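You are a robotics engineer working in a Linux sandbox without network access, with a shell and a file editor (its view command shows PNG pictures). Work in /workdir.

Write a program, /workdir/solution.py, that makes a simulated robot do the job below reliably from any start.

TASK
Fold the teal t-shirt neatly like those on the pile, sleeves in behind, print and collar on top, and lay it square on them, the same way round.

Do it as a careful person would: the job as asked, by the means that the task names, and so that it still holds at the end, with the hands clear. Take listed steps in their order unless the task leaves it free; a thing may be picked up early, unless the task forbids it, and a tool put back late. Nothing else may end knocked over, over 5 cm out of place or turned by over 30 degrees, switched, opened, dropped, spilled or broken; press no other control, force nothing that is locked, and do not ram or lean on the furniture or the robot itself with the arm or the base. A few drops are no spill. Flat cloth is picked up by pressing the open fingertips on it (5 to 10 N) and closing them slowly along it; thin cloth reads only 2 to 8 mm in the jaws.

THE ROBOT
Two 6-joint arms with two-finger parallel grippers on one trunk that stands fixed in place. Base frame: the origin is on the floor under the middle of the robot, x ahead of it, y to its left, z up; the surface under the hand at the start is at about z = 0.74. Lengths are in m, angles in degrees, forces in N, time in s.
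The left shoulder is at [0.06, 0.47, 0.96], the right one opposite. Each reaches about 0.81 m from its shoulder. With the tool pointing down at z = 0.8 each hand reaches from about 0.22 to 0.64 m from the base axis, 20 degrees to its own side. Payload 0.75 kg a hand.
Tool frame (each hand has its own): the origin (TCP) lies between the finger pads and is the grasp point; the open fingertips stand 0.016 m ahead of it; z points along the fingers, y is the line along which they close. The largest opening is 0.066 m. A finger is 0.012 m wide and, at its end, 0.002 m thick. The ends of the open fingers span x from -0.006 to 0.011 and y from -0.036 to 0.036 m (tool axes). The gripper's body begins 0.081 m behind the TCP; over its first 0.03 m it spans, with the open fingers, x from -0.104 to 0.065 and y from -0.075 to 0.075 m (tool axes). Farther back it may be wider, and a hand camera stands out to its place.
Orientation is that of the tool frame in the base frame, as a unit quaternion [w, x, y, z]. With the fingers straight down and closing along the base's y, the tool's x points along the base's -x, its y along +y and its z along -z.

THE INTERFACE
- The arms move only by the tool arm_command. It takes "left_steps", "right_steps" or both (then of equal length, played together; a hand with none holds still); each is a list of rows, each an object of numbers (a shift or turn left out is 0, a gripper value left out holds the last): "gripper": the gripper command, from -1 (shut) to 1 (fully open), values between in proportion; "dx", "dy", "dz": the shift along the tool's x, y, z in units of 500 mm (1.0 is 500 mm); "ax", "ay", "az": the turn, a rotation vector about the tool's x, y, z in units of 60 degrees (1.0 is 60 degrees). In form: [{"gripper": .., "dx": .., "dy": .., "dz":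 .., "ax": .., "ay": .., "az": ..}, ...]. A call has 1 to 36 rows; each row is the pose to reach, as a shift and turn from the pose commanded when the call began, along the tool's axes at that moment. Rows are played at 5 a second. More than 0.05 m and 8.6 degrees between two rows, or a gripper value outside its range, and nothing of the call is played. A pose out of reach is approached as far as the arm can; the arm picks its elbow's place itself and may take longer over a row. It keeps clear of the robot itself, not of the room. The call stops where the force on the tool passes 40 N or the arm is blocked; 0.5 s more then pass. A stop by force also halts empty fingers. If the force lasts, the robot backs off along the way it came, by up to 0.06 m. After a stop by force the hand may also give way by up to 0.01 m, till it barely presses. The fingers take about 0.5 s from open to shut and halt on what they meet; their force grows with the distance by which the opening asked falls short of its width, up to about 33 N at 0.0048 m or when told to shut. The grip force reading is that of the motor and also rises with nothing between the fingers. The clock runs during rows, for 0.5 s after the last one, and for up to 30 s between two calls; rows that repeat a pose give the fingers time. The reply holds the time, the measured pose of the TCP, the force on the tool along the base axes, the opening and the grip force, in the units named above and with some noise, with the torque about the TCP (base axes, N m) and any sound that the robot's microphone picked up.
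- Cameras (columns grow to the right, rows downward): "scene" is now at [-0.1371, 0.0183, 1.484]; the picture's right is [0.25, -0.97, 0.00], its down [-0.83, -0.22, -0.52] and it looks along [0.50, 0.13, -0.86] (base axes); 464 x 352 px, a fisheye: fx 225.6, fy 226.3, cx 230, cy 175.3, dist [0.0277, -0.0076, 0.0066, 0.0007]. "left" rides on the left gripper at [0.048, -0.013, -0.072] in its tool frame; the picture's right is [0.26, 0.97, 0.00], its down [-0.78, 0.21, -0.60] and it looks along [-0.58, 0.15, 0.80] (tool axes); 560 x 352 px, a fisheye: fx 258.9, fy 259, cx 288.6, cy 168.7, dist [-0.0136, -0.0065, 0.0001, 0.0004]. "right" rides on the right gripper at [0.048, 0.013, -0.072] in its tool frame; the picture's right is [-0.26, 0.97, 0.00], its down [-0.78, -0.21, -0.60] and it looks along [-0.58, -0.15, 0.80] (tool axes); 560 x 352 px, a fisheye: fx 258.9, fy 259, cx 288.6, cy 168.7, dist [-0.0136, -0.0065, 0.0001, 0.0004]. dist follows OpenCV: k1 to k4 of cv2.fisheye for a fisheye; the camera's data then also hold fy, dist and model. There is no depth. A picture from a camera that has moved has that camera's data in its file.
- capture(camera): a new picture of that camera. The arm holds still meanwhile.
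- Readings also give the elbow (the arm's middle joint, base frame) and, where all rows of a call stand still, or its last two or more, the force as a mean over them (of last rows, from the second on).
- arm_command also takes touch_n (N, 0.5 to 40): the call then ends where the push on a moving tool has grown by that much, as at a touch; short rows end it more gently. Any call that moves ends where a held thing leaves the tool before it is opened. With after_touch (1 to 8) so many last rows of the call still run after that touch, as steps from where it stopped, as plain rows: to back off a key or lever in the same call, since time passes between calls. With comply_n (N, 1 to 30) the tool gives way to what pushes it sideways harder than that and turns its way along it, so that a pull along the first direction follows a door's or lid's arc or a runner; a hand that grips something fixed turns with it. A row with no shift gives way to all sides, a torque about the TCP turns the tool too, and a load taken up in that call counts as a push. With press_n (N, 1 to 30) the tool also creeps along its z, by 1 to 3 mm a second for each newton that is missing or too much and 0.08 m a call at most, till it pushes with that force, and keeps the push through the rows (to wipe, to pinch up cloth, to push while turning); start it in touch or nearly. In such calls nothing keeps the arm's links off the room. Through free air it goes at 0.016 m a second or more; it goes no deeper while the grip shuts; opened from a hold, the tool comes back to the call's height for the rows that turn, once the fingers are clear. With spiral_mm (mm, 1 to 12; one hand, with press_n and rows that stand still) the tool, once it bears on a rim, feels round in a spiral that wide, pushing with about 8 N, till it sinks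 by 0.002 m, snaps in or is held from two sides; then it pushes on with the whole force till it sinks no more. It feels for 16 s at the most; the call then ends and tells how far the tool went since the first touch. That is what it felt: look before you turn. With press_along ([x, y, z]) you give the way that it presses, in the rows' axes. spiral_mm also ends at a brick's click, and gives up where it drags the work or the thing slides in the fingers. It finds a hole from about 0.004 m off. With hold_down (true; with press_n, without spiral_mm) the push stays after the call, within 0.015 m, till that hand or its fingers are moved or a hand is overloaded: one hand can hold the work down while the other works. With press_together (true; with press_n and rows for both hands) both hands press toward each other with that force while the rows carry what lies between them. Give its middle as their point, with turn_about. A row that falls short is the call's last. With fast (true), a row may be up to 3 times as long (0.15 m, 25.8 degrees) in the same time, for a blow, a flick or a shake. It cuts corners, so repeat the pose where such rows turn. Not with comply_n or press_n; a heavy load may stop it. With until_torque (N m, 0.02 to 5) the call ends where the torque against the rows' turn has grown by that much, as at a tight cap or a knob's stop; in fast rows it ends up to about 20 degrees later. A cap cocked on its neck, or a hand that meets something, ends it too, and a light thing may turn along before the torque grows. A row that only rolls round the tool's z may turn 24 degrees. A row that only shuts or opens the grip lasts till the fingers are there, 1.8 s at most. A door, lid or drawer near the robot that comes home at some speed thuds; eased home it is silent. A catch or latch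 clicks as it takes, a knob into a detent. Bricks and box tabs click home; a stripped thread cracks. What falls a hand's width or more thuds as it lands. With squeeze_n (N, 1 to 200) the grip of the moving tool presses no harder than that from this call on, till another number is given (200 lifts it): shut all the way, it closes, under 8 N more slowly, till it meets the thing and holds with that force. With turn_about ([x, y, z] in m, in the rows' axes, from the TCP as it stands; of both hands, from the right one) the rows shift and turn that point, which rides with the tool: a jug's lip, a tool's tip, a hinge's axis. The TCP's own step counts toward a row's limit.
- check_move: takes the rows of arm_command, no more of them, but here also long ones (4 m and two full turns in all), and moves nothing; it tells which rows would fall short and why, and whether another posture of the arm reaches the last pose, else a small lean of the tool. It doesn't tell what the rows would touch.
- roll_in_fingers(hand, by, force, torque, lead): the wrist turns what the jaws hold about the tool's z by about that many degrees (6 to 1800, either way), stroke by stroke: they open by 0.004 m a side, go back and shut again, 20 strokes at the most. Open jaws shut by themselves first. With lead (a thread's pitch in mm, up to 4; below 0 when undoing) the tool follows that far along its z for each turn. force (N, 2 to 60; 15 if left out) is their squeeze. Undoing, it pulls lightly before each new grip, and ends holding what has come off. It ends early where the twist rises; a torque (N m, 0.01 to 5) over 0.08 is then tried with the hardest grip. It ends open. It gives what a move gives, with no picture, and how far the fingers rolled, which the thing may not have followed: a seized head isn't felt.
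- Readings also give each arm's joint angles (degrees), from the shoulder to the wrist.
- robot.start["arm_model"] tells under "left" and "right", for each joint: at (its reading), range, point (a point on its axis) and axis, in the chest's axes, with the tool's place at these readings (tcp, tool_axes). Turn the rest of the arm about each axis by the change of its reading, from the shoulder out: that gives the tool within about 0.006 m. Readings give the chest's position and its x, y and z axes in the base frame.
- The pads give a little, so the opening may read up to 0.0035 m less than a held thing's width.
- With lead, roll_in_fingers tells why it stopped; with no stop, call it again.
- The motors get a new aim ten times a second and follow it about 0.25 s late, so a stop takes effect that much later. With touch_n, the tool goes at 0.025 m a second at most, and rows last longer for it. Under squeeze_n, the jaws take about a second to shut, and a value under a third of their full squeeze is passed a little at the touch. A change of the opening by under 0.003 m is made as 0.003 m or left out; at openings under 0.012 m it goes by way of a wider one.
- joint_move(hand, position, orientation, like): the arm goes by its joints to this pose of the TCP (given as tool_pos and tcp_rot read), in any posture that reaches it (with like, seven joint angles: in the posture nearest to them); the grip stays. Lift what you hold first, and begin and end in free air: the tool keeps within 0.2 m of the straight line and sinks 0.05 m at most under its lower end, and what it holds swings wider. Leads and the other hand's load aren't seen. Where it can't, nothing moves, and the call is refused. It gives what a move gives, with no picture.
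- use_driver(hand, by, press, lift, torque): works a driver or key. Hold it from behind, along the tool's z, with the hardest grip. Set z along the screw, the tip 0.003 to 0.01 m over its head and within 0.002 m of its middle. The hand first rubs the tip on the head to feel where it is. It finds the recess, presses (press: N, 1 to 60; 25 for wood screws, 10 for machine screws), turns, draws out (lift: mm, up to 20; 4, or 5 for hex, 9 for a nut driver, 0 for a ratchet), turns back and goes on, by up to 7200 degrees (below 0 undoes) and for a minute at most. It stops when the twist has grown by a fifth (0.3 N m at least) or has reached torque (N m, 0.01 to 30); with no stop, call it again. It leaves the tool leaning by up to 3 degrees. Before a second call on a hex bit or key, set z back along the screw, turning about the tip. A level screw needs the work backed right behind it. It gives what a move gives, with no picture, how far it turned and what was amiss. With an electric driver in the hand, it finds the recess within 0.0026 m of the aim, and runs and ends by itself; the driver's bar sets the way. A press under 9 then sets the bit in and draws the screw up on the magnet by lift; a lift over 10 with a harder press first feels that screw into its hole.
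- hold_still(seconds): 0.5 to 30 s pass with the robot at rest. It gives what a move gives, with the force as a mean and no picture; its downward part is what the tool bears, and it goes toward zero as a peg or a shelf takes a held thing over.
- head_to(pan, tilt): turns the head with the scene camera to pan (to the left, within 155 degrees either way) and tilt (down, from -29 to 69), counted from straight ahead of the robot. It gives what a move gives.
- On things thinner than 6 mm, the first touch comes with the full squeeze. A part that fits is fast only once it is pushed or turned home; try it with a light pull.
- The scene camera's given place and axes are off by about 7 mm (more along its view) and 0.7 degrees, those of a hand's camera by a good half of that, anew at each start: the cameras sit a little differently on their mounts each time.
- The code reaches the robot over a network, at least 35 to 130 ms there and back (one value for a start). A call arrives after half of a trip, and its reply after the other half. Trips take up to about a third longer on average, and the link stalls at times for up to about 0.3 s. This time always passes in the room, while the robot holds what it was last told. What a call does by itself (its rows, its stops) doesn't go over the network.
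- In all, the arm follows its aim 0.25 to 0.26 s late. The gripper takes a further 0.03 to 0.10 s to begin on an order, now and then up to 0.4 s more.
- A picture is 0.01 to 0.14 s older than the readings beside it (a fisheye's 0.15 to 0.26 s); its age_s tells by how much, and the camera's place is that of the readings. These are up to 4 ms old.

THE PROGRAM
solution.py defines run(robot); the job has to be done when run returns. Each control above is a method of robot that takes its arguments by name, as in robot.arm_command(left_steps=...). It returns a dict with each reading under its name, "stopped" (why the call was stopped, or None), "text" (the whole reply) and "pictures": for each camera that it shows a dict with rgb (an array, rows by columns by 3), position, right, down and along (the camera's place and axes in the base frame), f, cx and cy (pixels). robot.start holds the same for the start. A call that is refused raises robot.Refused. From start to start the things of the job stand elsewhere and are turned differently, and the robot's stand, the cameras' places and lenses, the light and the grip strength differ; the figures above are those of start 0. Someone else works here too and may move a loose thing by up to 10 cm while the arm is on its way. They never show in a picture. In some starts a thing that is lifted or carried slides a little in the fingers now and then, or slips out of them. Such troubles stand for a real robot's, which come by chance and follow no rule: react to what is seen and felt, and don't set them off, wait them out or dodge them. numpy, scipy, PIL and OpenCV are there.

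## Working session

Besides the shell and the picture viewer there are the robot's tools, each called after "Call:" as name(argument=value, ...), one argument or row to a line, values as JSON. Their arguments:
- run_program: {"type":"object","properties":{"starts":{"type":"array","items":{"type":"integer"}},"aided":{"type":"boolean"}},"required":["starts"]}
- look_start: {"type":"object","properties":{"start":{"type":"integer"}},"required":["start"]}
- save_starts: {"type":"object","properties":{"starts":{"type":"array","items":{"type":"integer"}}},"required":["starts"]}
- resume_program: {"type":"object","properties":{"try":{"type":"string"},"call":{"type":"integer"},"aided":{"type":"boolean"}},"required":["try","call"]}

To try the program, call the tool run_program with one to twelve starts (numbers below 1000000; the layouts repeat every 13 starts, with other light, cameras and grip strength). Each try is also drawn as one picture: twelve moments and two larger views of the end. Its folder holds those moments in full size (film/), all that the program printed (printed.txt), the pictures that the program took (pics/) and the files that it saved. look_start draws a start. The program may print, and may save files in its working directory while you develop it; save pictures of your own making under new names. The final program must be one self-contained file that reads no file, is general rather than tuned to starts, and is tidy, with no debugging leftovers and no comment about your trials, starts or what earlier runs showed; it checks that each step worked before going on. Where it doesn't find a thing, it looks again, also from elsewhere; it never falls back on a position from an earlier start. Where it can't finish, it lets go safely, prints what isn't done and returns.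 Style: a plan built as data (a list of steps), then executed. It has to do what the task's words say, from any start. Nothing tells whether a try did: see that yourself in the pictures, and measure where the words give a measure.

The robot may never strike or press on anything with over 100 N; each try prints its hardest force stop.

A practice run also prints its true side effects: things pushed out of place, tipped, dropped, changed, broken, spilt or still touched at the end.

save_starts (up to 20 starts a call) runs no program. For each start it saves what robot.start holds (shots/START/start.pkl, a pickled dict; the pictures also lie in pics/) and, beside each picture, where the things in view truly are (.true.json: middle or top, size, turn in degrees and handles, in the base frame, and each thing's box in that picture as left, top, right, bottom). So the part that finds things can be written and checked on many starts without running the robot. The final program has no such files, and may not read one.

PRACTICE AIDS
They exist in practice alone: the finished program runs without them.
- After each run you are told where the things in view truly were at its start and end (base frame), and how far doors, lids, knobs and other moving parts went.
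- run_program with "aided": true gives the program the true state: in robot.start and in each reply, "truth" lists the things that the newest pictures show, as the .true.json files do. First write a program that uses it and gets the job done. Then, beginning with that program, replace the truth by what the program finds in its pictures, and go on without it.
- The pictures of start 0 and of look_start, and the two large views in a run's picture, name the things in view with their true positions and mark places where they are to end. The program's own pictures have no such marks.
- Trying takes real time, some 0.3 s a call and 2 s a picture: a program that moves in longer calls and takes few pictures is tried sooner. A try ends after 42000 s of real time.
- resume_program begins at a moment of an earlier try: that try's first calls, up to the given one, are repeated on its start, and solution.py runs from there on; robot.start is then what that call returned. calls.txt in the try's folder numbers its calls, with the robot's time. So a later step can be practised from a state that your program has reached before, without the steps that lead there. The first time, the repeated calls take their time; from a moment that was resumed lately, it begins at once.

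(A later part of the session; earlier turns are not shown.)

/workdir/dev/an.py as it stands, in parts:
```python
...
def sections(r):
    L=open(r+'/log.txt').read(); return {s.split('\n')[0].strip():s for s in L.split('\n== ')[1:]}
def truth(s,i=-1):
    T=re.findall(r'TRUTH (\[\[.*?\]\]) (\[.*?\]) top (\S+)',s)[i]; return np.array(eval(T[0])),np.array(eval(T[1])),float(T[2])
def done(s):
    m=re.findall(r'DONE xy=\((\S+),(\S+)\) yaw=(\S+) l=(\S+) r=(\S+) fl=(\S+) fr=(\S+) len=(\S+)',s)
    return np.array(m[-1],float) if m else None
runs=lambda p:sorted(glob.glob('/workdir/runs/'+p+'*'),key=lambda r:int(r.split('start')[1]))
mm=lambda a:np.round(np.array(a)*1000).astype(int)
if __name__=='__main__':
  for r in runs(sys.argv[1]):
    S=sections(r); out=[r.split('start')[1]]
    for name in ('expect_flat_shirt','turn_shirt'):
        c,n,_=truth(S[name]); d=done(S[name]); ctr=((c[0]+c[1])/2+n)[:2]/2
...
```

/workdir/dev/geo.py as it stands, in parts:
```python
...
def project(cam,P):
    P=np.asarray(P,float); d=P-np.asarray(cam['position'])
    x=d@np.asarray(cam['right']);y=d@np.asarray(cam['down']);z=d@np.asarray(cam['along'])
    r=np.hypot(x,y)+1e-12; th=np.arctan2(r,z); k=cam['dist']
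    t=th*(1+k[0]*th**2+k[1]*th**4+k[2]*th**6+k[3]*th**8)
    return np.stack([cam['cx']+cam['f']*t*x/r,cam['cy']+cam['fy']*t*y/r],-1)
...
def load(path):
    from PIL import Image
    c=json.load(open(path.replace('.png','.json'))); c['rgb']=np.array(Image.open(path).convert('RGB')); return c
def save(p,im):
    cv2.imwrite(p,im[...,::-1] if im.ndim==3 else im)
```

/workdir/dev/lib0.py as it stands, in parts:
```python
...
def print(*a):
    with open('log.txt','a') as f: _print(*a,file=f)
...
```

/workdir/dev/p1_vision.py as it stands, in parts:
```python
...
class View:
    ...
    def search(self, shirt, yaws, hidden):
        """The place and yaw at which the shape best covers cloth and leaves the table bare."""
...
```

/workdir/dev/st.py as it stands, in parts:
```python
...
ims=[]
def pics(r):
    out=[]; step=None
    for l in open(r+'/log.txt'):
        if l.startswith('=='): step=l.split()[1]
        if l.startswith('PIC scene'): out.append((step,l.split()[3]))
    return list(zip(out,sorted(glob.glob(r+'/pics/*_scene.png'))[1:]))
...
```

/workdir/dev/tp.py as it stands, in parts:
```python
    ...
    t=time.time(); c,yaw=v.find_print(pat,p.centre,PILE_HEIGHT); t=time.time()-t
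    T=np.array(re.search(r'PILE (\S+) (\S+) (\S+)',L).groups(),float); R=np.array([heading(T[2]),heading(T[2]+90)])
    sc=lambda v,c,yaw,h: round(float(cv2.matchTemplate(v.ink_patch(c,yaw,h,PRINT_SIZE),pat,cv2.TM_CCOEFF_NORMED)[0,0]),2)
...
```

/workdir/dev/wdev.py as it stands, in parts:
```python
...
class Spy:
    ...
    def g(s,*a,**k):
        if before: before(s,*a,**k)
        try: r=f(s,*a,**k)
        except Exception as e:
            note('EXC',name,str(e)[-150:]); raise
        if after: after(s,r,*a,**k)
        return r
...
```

View /workdir/dev/t.png

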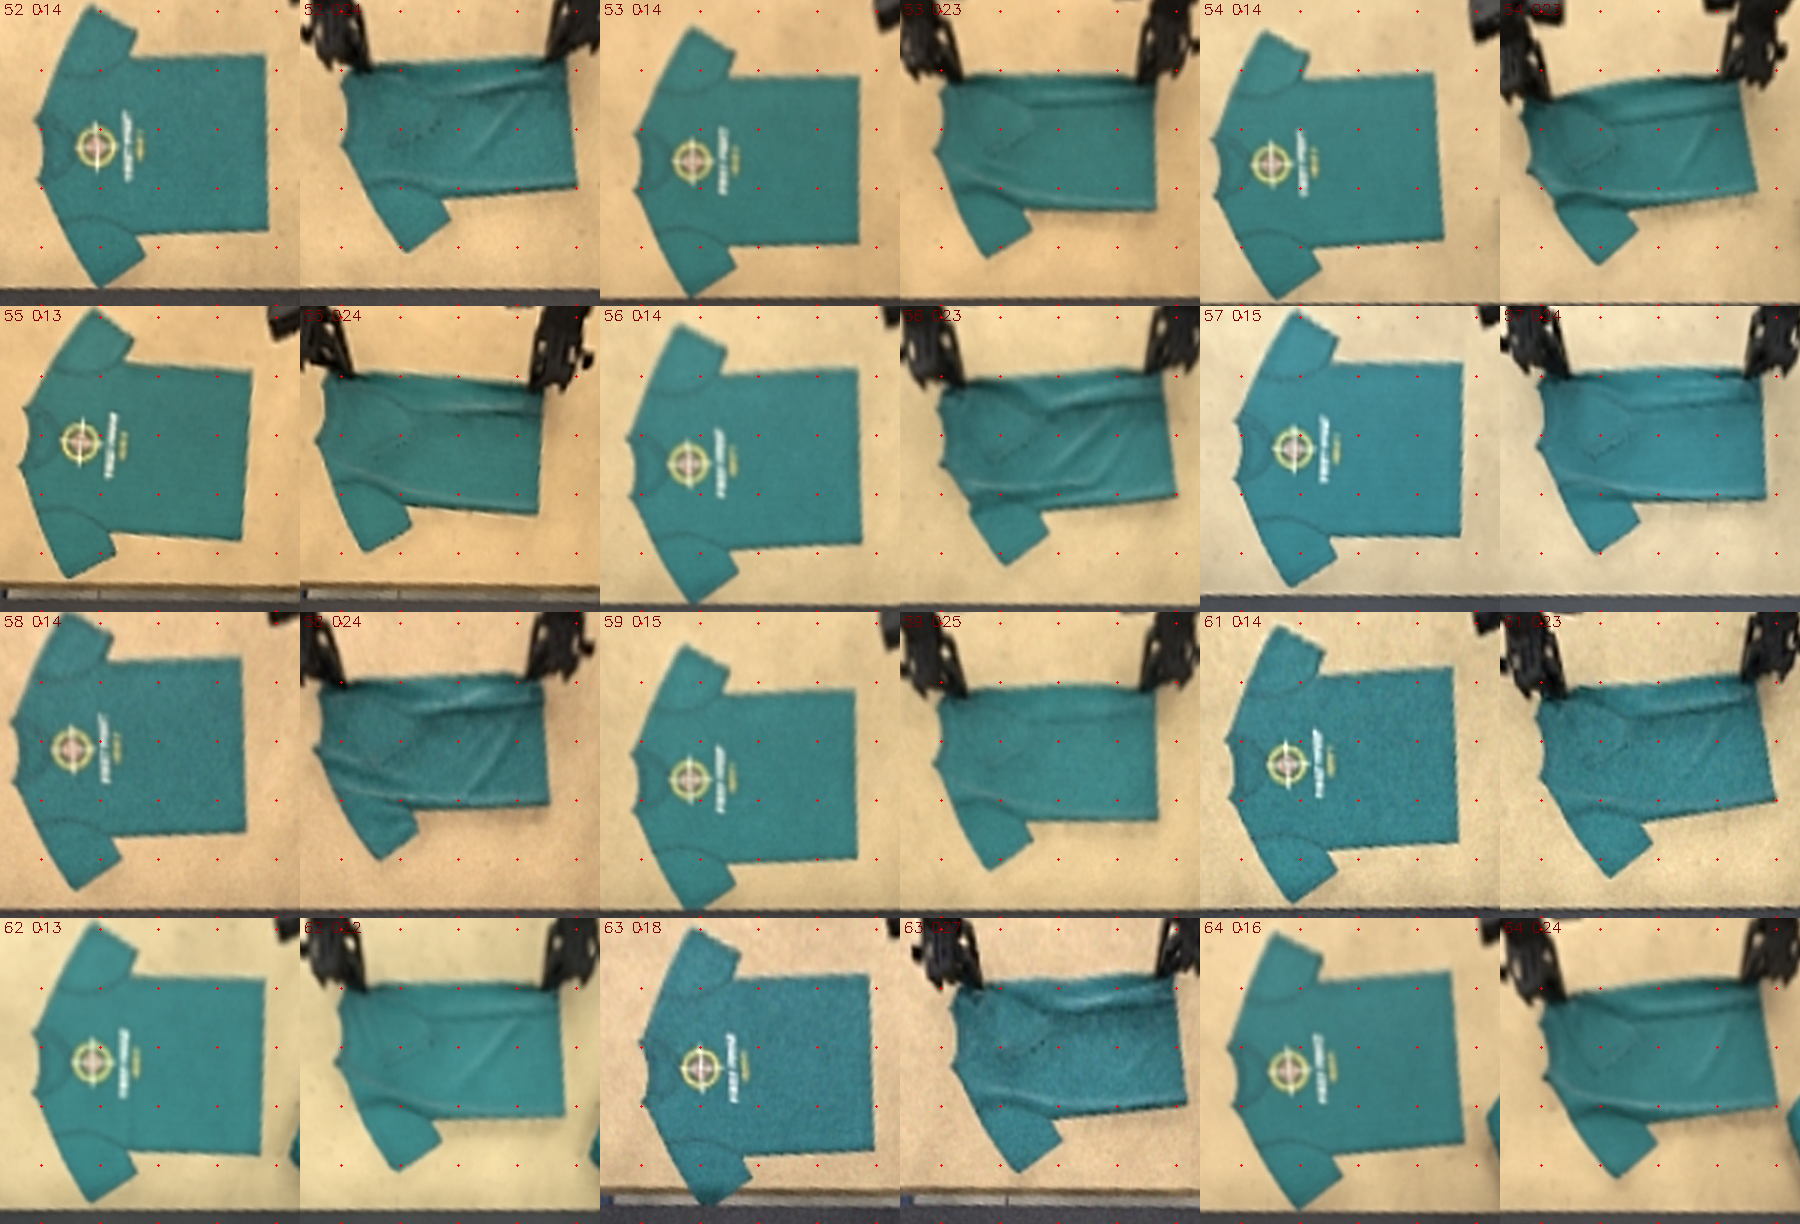

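```bash
cd /workdir/dev; cat > pk.py <<'E'
import sys,glob,os,re
from geo import *
from st import pics
from an import sections,done,runs
# pk.py RUN cols step:tag:refstep ... : pictures about the fitted shirt of refstep, in its axes
res=float(os.environ.get('RES',0.0014)); h=float(os.environ.get('H',0.15)); ims=[]; cols=int(sys.argv[2])
for r in runs(sys.argv[1]):
    if os.environ.get('S') and r.split('start')[1] not in os.environ['S'].split(','): continue
    P=pics(r); S=sections(r)
    for spec in sys.argv[3:]:
        s,t,ref=spec.split(':'); fs=[f for k,f in P if k==(s,t)]; g=np.arange(h,-h,-res); z=0.76
        if ref=='pile':
            m=re.findall(r'PILE (\S+) (\S+) (\S+)',open(r+'/log.txt').read()); d=np.array(m[-1],float); z=0.82
        else: d=done(S.get(ref,''))
        if d is None or not fs: ims.append(np.zeros((len(g),len(g),3),np.uint8)); continue
        cor=np.array(re.search(r'cor \[\s*(\S+)\s+(\S+?)\s*\]',S['turn_shirt'].split('DONE')[-1]).groups(),float)
        a=np.radians(d[2]); u=np.array([np.cos(a),np.sin(a),0]); v=np.array([-u[1],u[0],0]); c=load(fs[-1])
        uv=project(c,np.array([*(d[:2]-cor),z])+g[:,None,None]*u+g[None,:,None]*v).astype(np.float32); im=cv2.remap(c['rgb'],uv[...,0],uv[...,1],cv2.INTER_CUBIC)
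        im=np.clip(im*(250/np.percentile(im,97)),0,255).astype(np.uint8)
        for su in (-1,1):
            for sv in (-1,1): cv2.drawMarker(im,(int((h-sv*0.09)/res),int((h-su*0.1)/res)),(255,0,0),cv2.MARKER_CROSS,6)
        cv2.putText(im,r.split('start')[1],(3,14),0,0.5,(120,0,0)); ims.append(im)
while len(ims)%cols: ims.append(ims[0]*0)
save('/workdir/dev/t.png',np.vstack([np.hstack(ims[i:i+cols]) for i in range(0,len(ims),cols)]))
E
RES=0.00135 python3 pk.py 013 8 fold_half:held:fold_half fold_half:look:fold_half bring_to_pile:look:bring_to_pile draw_on_pile:look:pile
python3 - <<'E'
from an import *
for r in runs('013'):
    S=sections(r); out=[r[-2:]]
    for k in ('flip_over','fold_side','fold_half','draw_on_pile'):
        if k not in S: continue
        L=S[k].split('\n'); i=[j for j,l in enumerate(L) if l.endswith('held')]
        if i: out+=[k[:6],mm([float(x) for x in re.findall(r'w=(\S+)',L[i[0]-1])]*1)if 0 else re.findall(r'w=0\.00(\S+)',L[i[0]-1])]
    s=S['fold_side']; L=s.split('\n'); i=[j for j,l in enumerate(L) if l.endswith('held')][0]
    aim=np.array(re.search(r'l aim=\[\s*(\S+)\s+(\S+?)\s*\]',L[i-1]).groups(),float)
    out+=['tip held',mm(truth(s,-2)[0][2]-[*aim,.742]),'free',mm(truth(s,-1)[0][2]-[*aim,.742])]
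    print(*out)
E
```

```text
52 flip_o ['38', '32'] fold_s ['26', '3'] fold_h ['31', '35'] draw_o ['44'] tip held [-24   2  23] free [-16   5  33]
53 flip_o ['34', '28'] fold_s ['36', '4'] fold_h ['32', '28'] draw_o ['6'] tip held [-6  7  5] free [15  4 14]
54 flip_o ['36', '36'] fold_s ['21', '38'] fold_h ['38', '21'] draw_o ['25'] tip held [-15  16   9] free [31  9 20]
55 flip_o ['38', '38'] fold_s ['25', '38'] fold_h ['34', '25'] draw_o ['18'] tip held [-16 -11  13] free [ 14 -17  17]
56 flip_o ['35', '42'] fold_s ['21', '28'] fold_h ['35', '53'] draw_o ['46'] tip held [-8 -4  8] free [  8 -15  28]
57 flip_o ['36', '38'] fold_s ['19', '36'] fold_h ['31', '36'] draw_o [] tip held [-15   5  19] free [12  2 25]
58 flip_o ['4', '38'] fold_s ['32', '36'] fold_h ['4', '25'] draw_o ['44'] tip held [-25   4  31] free [18  9 40]
59 flip_o ['4', '4'] fold_s ['32', '4'] fold_h ['36', '4'] tip held [-19   7  15] free [ 7  0 24]
61 flip_o ['4', '4'] fold_s ['4', '36'] fold_h ['4', '29'] draw_o ['4'] tip held [-28  20  19] free [-1 27 27]
62 flip_o ['43', '3'] fold_s ['24', '37'] fold_h ['3', '3'] draw_o ['36'] tip held [-6  8 10] free [-9  1 21]
63 flip_o ['3', '43'] fold_s ['47', '31'] fold_h ['39', '39'] draw_o ['41'] tip held [-13  11   9] free [41  4 31]
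64 flip_o ['32', '32'] fold_s ['41'] fold_h ['38', '46'] draw_o ['41'] tip held [125  56  10] free [133  60  24]Traceback (most recent call last):
  File "/workdir/dev/pk.py", line 3, in <module>
    from st import pics
  File "/workdir/dev/st.py", line 4, in <module>
    runs=sorted(glob.glob(f'/workdir/runs/{sys.argv[1]}*'),key=lambda r:int(r.split('start')[1])); cols=int(sys.argv[2]); res=float(sys.argv[3])
                                                                                                                              ~~~~~^^^^^^^^^^^^^
ValueError: could not convert string to float: 'fold_half:held:fold_half'
```

View /workdir/dev/t.png

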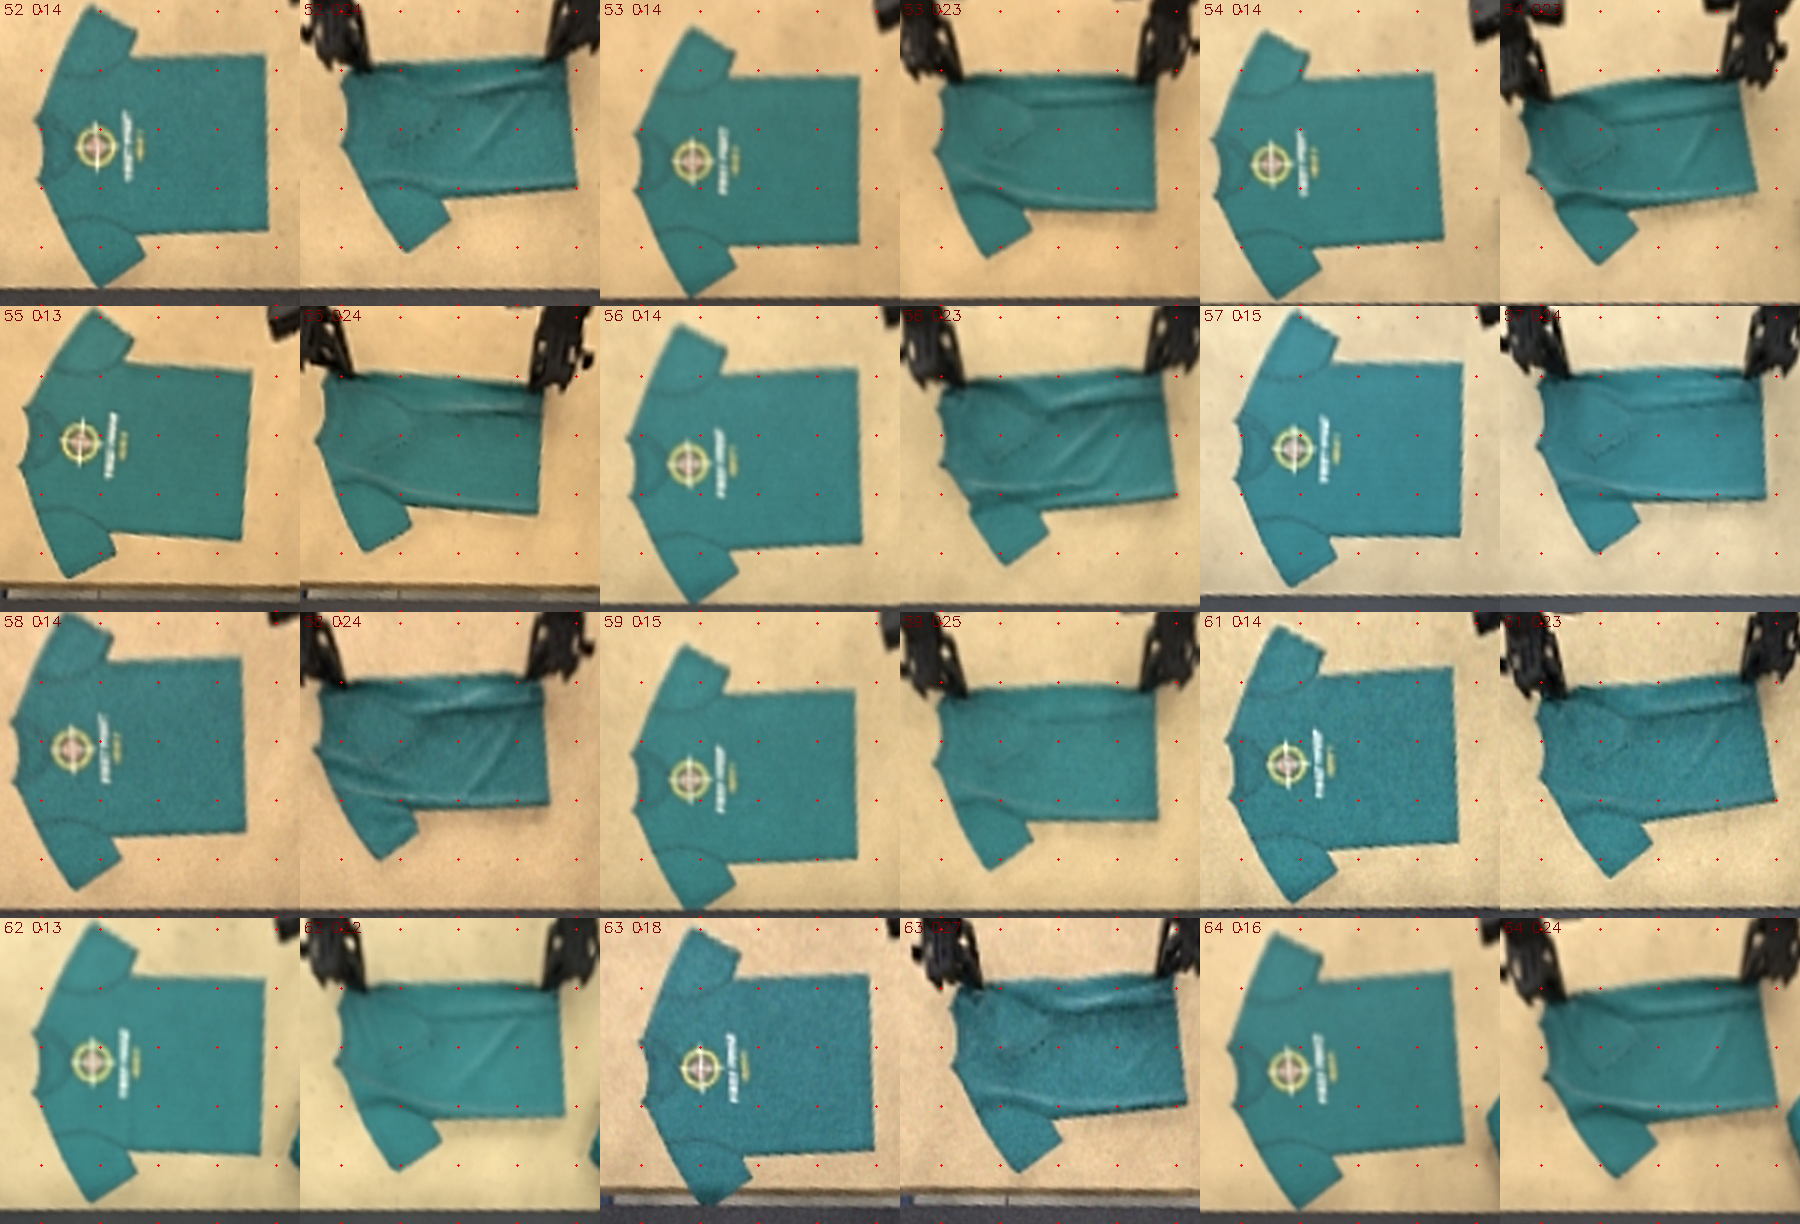

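```bash
cd /workdir/dev; python3 - <<'E'
s=open('st.py').read()
a=s.index('def pics(r):'); b=s.index("if __name__")
open('an.py','a').write('\n')
t=open('an.py').read().replace("runs=lambda",s[a:b]+"runs=lambda")
open('an.py','w').write(t)
t=open('pk.py').read().replace('from st import pics\n','').replace('import sections,','import pics,sections,'); open('pk.py','w').write(t)
E
rm t.png; RES=0.00135 python3 pk.py 013 8 fold_half:held:fold_half fold_half:look:fold_half bring_to_pile:look:bring_to_pile draw_on_pile:look:pile
```

```text
(no output)
```

View /workdir/dev/t.png

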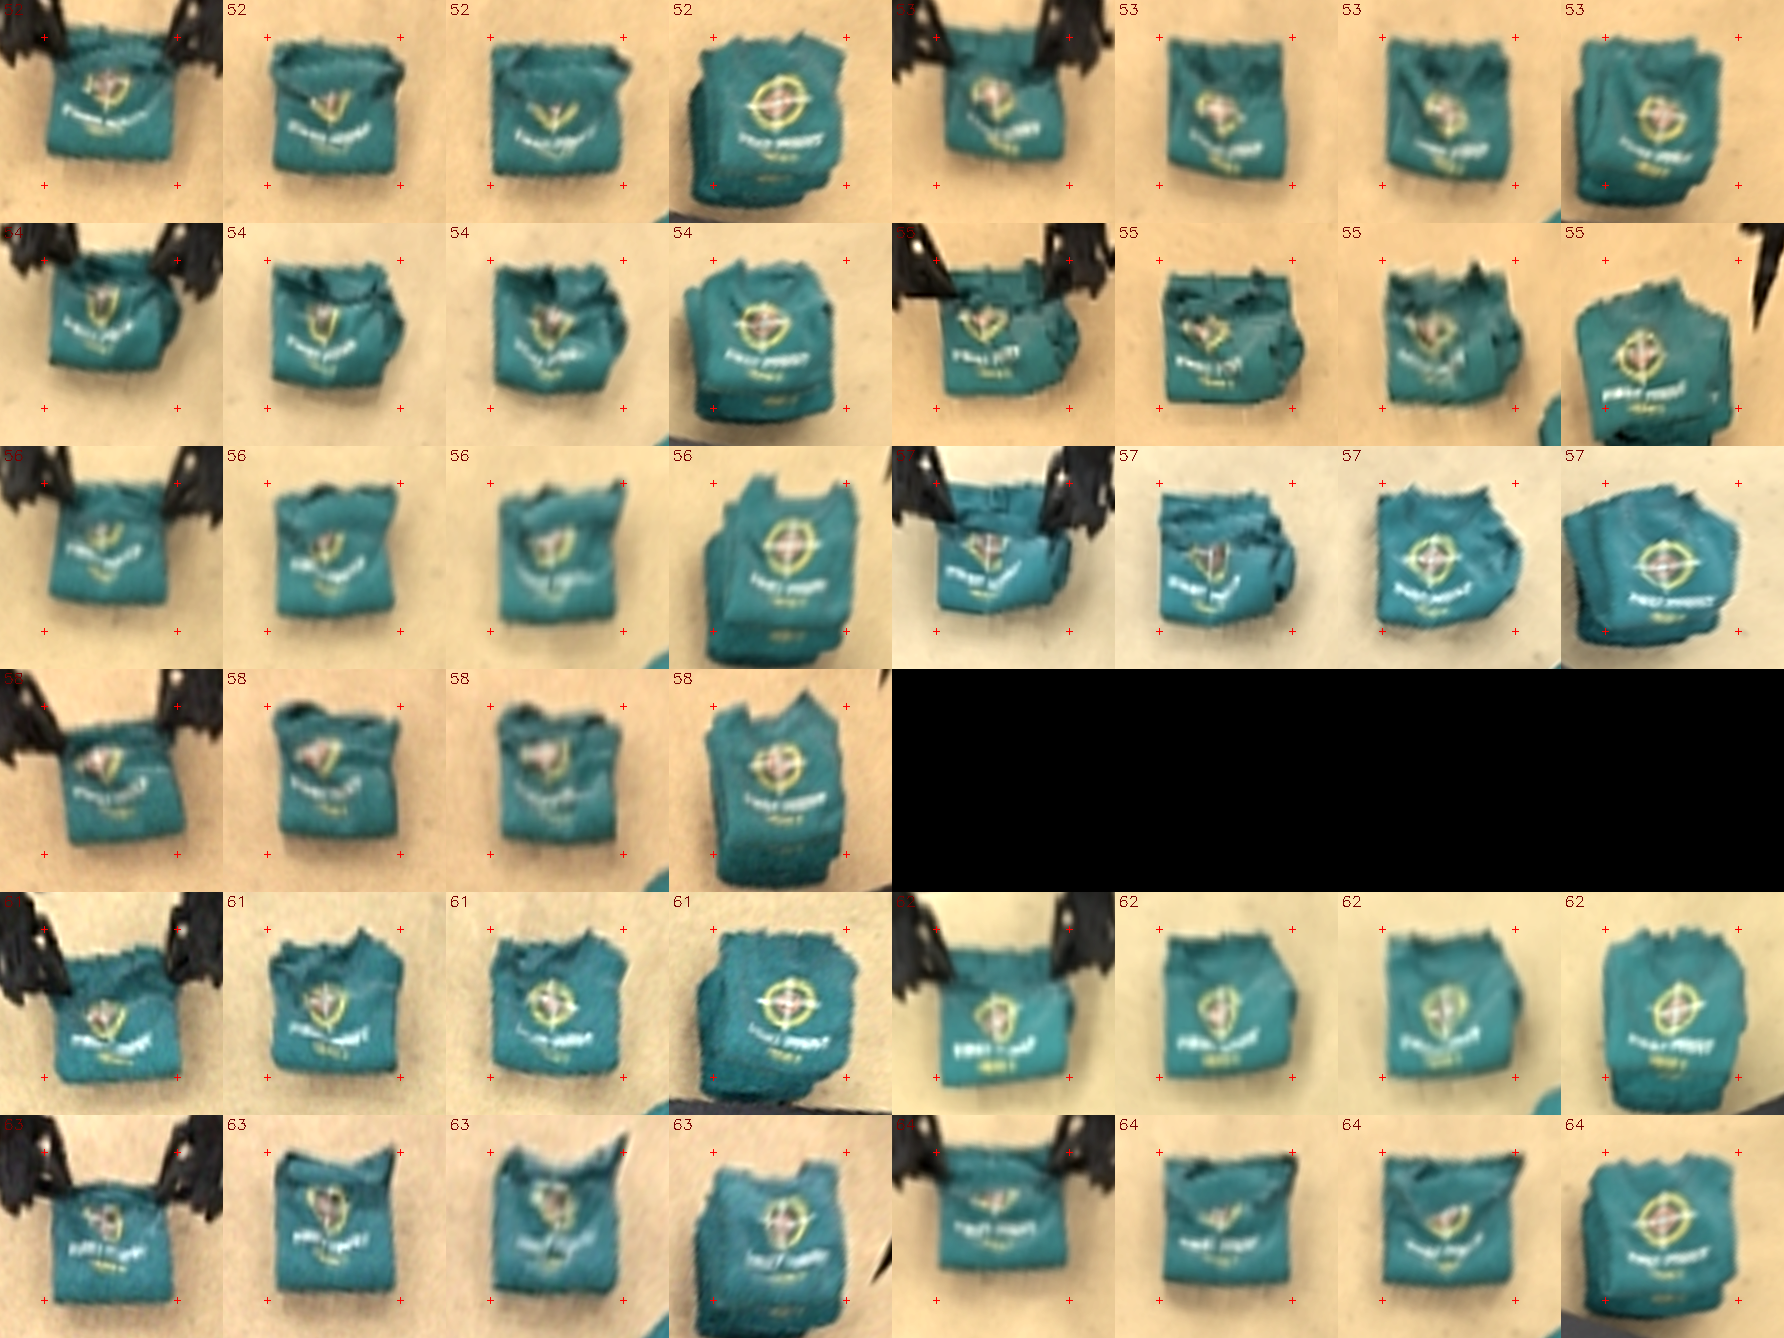

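```bash
cd /workdir/dev; python3 - <<'E'
from an import *
for r in runs('013'):
    S=sections(r); s=S['fold_half']; out=[r[-2:]]
    T=[truth(s,i) for i in range(len(re.findall('TRUTH',s)))]
    out+=['hem',[mm(t[0][:2,0].mean()) for t in T[:3]],'neck',[mm(t[1][[0,2]]-[0,.742]) for t in T[:3]]]
    L=s.split('\n'); i=[j for j,l in enumerate(L) if l.endswith('held')]
    if i: out+=[re.findall(r'aim=(\[.*?\])',L[i[0]-1]),re.findall(r'err=(\[.*?\])',L[i[0]-1])]
    if 'bring_to_pile' in S:
        s=S['draw_on_pile']; t=truth(s); P=np.array(re.findall(r'PILE (\S+) (\S+) (\S+)',open(r+'/log.txt').read())[0],float); u=np.array([np.cos(np.radians(P[2])),np.sin(np.radians(P[2]))])
        out+=['final neck-hem',mm((t[1][:2]-t[0][:2,:2].mean(0))@u),'top',mm(t[2]-.801)]
    print(*[str(o).replace('np.int64','').replace('array','') for o in out])
E
S=53,54,55,57,52,64 XR=0.22,0.68 YR=-0.16,0.16 python3 st.py 013 6 0.0011 turn_strip:look; cp t.png t2.png; S=53,54,55,57,52,64 XR=0.22,0.68 YR=-0.16,0.16 python3 st.py 013 6 0.0011 fold_half:hover:0; python3 -c "
import cv2,numpy as np
cv2.imwrite('t.png',np.vstack([cv2.imread('t2.png'),cv2.imread('t.png')]))"
```

```text
52 hem [(632), (613), (596)] neck [([273,   0]), ([549,  36]), ([520,  33])] ['[0.585 0.061]', '[ 0.585 -0.074]'] ['[ 1 -6  7]', '[0 7 8]'] final neck-hem 13 top 35
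53 hem [(657), (639), (618)] neck [([287,   0]), ([567,  20]), ([553,  26])] ['[0.584 0.06 ]', '[ 0.58  -0.056]'] ['[-2 -7  4]', '[1 7 9]'] final neck-hem -61 top 48
54 hem [(624), (610), (590)] neck [([255,   0]), ([564,  29]), ([536,  28])] ['[0.587 0.058]', '[ 0.591 -0.054]'] ['[-1 -6  4]', '[-3  8  3]'] final neck-hem 4 top 45
55 hem [(624), (597), (588)] neck [([252,   0]), ([542,  23]), ([533,  29])] ['[0.563 0.061]', '[ 0.56  -0.062]'] ['[-5 -6  5]', '[-4  6  4]'] final neck-hem -19 top 44
56 hem [(634), (613), (599)] neck [([267,   0]), ([549,  28]), ([534,  31])] ['[0.579 0.053]', '[ 0.578 -0.072]'] ['[ 1 -5  8]', '[1 4 6]'] final neck-hem 20 top 35
57 hem [(619), (602), (589)] neck [([256,   0]), ([526,  25]), ([510,  32])] ['[0.558 0.05 ]', '[ 0.552 -0.072]'] ['[-5 -5  2]', '[-5  5  7]'] final neck-hem -3 top 38
58 hem [(629), (608), (612)] neck [([261,   0]), ([568,  26]), ([583,  30])] ['[0.58  0.064]', '[ 0.583 -0.061]'] ['[-4 -6  4]', '[1 5 7]'] final neck-hem 19 top 34
59 hem [(641), (626), (624)] neck [([279,   0]), ([590,  23]), ([584,  28])] ['[0.611 0.043]', '[ 0.604 -0.069]'] ['[-4 -8  7]', '[ 1  8 11]']
61 hem [(625), (607), (621)] neck [([259,   0]), ([550,  34]), ([588,  37])] ['[0.567 0.066]', '[ 0.57 -0.07]'] ['[-2 -7  7]', '[-3  2  1]'] final neck-hem -10 top 34
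62 hem [(624), (616), (633)] neck [([263,   0]), ([571,  20]), ([619,  29])] ['[0.587 0.064]', '[ 0.582 -0.075]'] ['[ 0 -6  8]', '[-5  6  2]'] final neck-hem -19 top 36
63 hem [(634), (607), (628)] neck [([265,   0]), ([573,  26]), ([594,  31])] ['[0.587 0.056]', '[ 0.591 -0.067]'] ['[-1 -7  8]', '[ 1  7 11]'] final neck-hem 25 top 33
64 hem [(643), (626), (609)] neck [([274,   0]), ([554,  27]), ([534,  27])] ['[0.582 0.073]', '[ 0.591 -0.068]'] ['[-2 -2  2]', '[-1  7 10]'] final neck-hem 17 top 34
```

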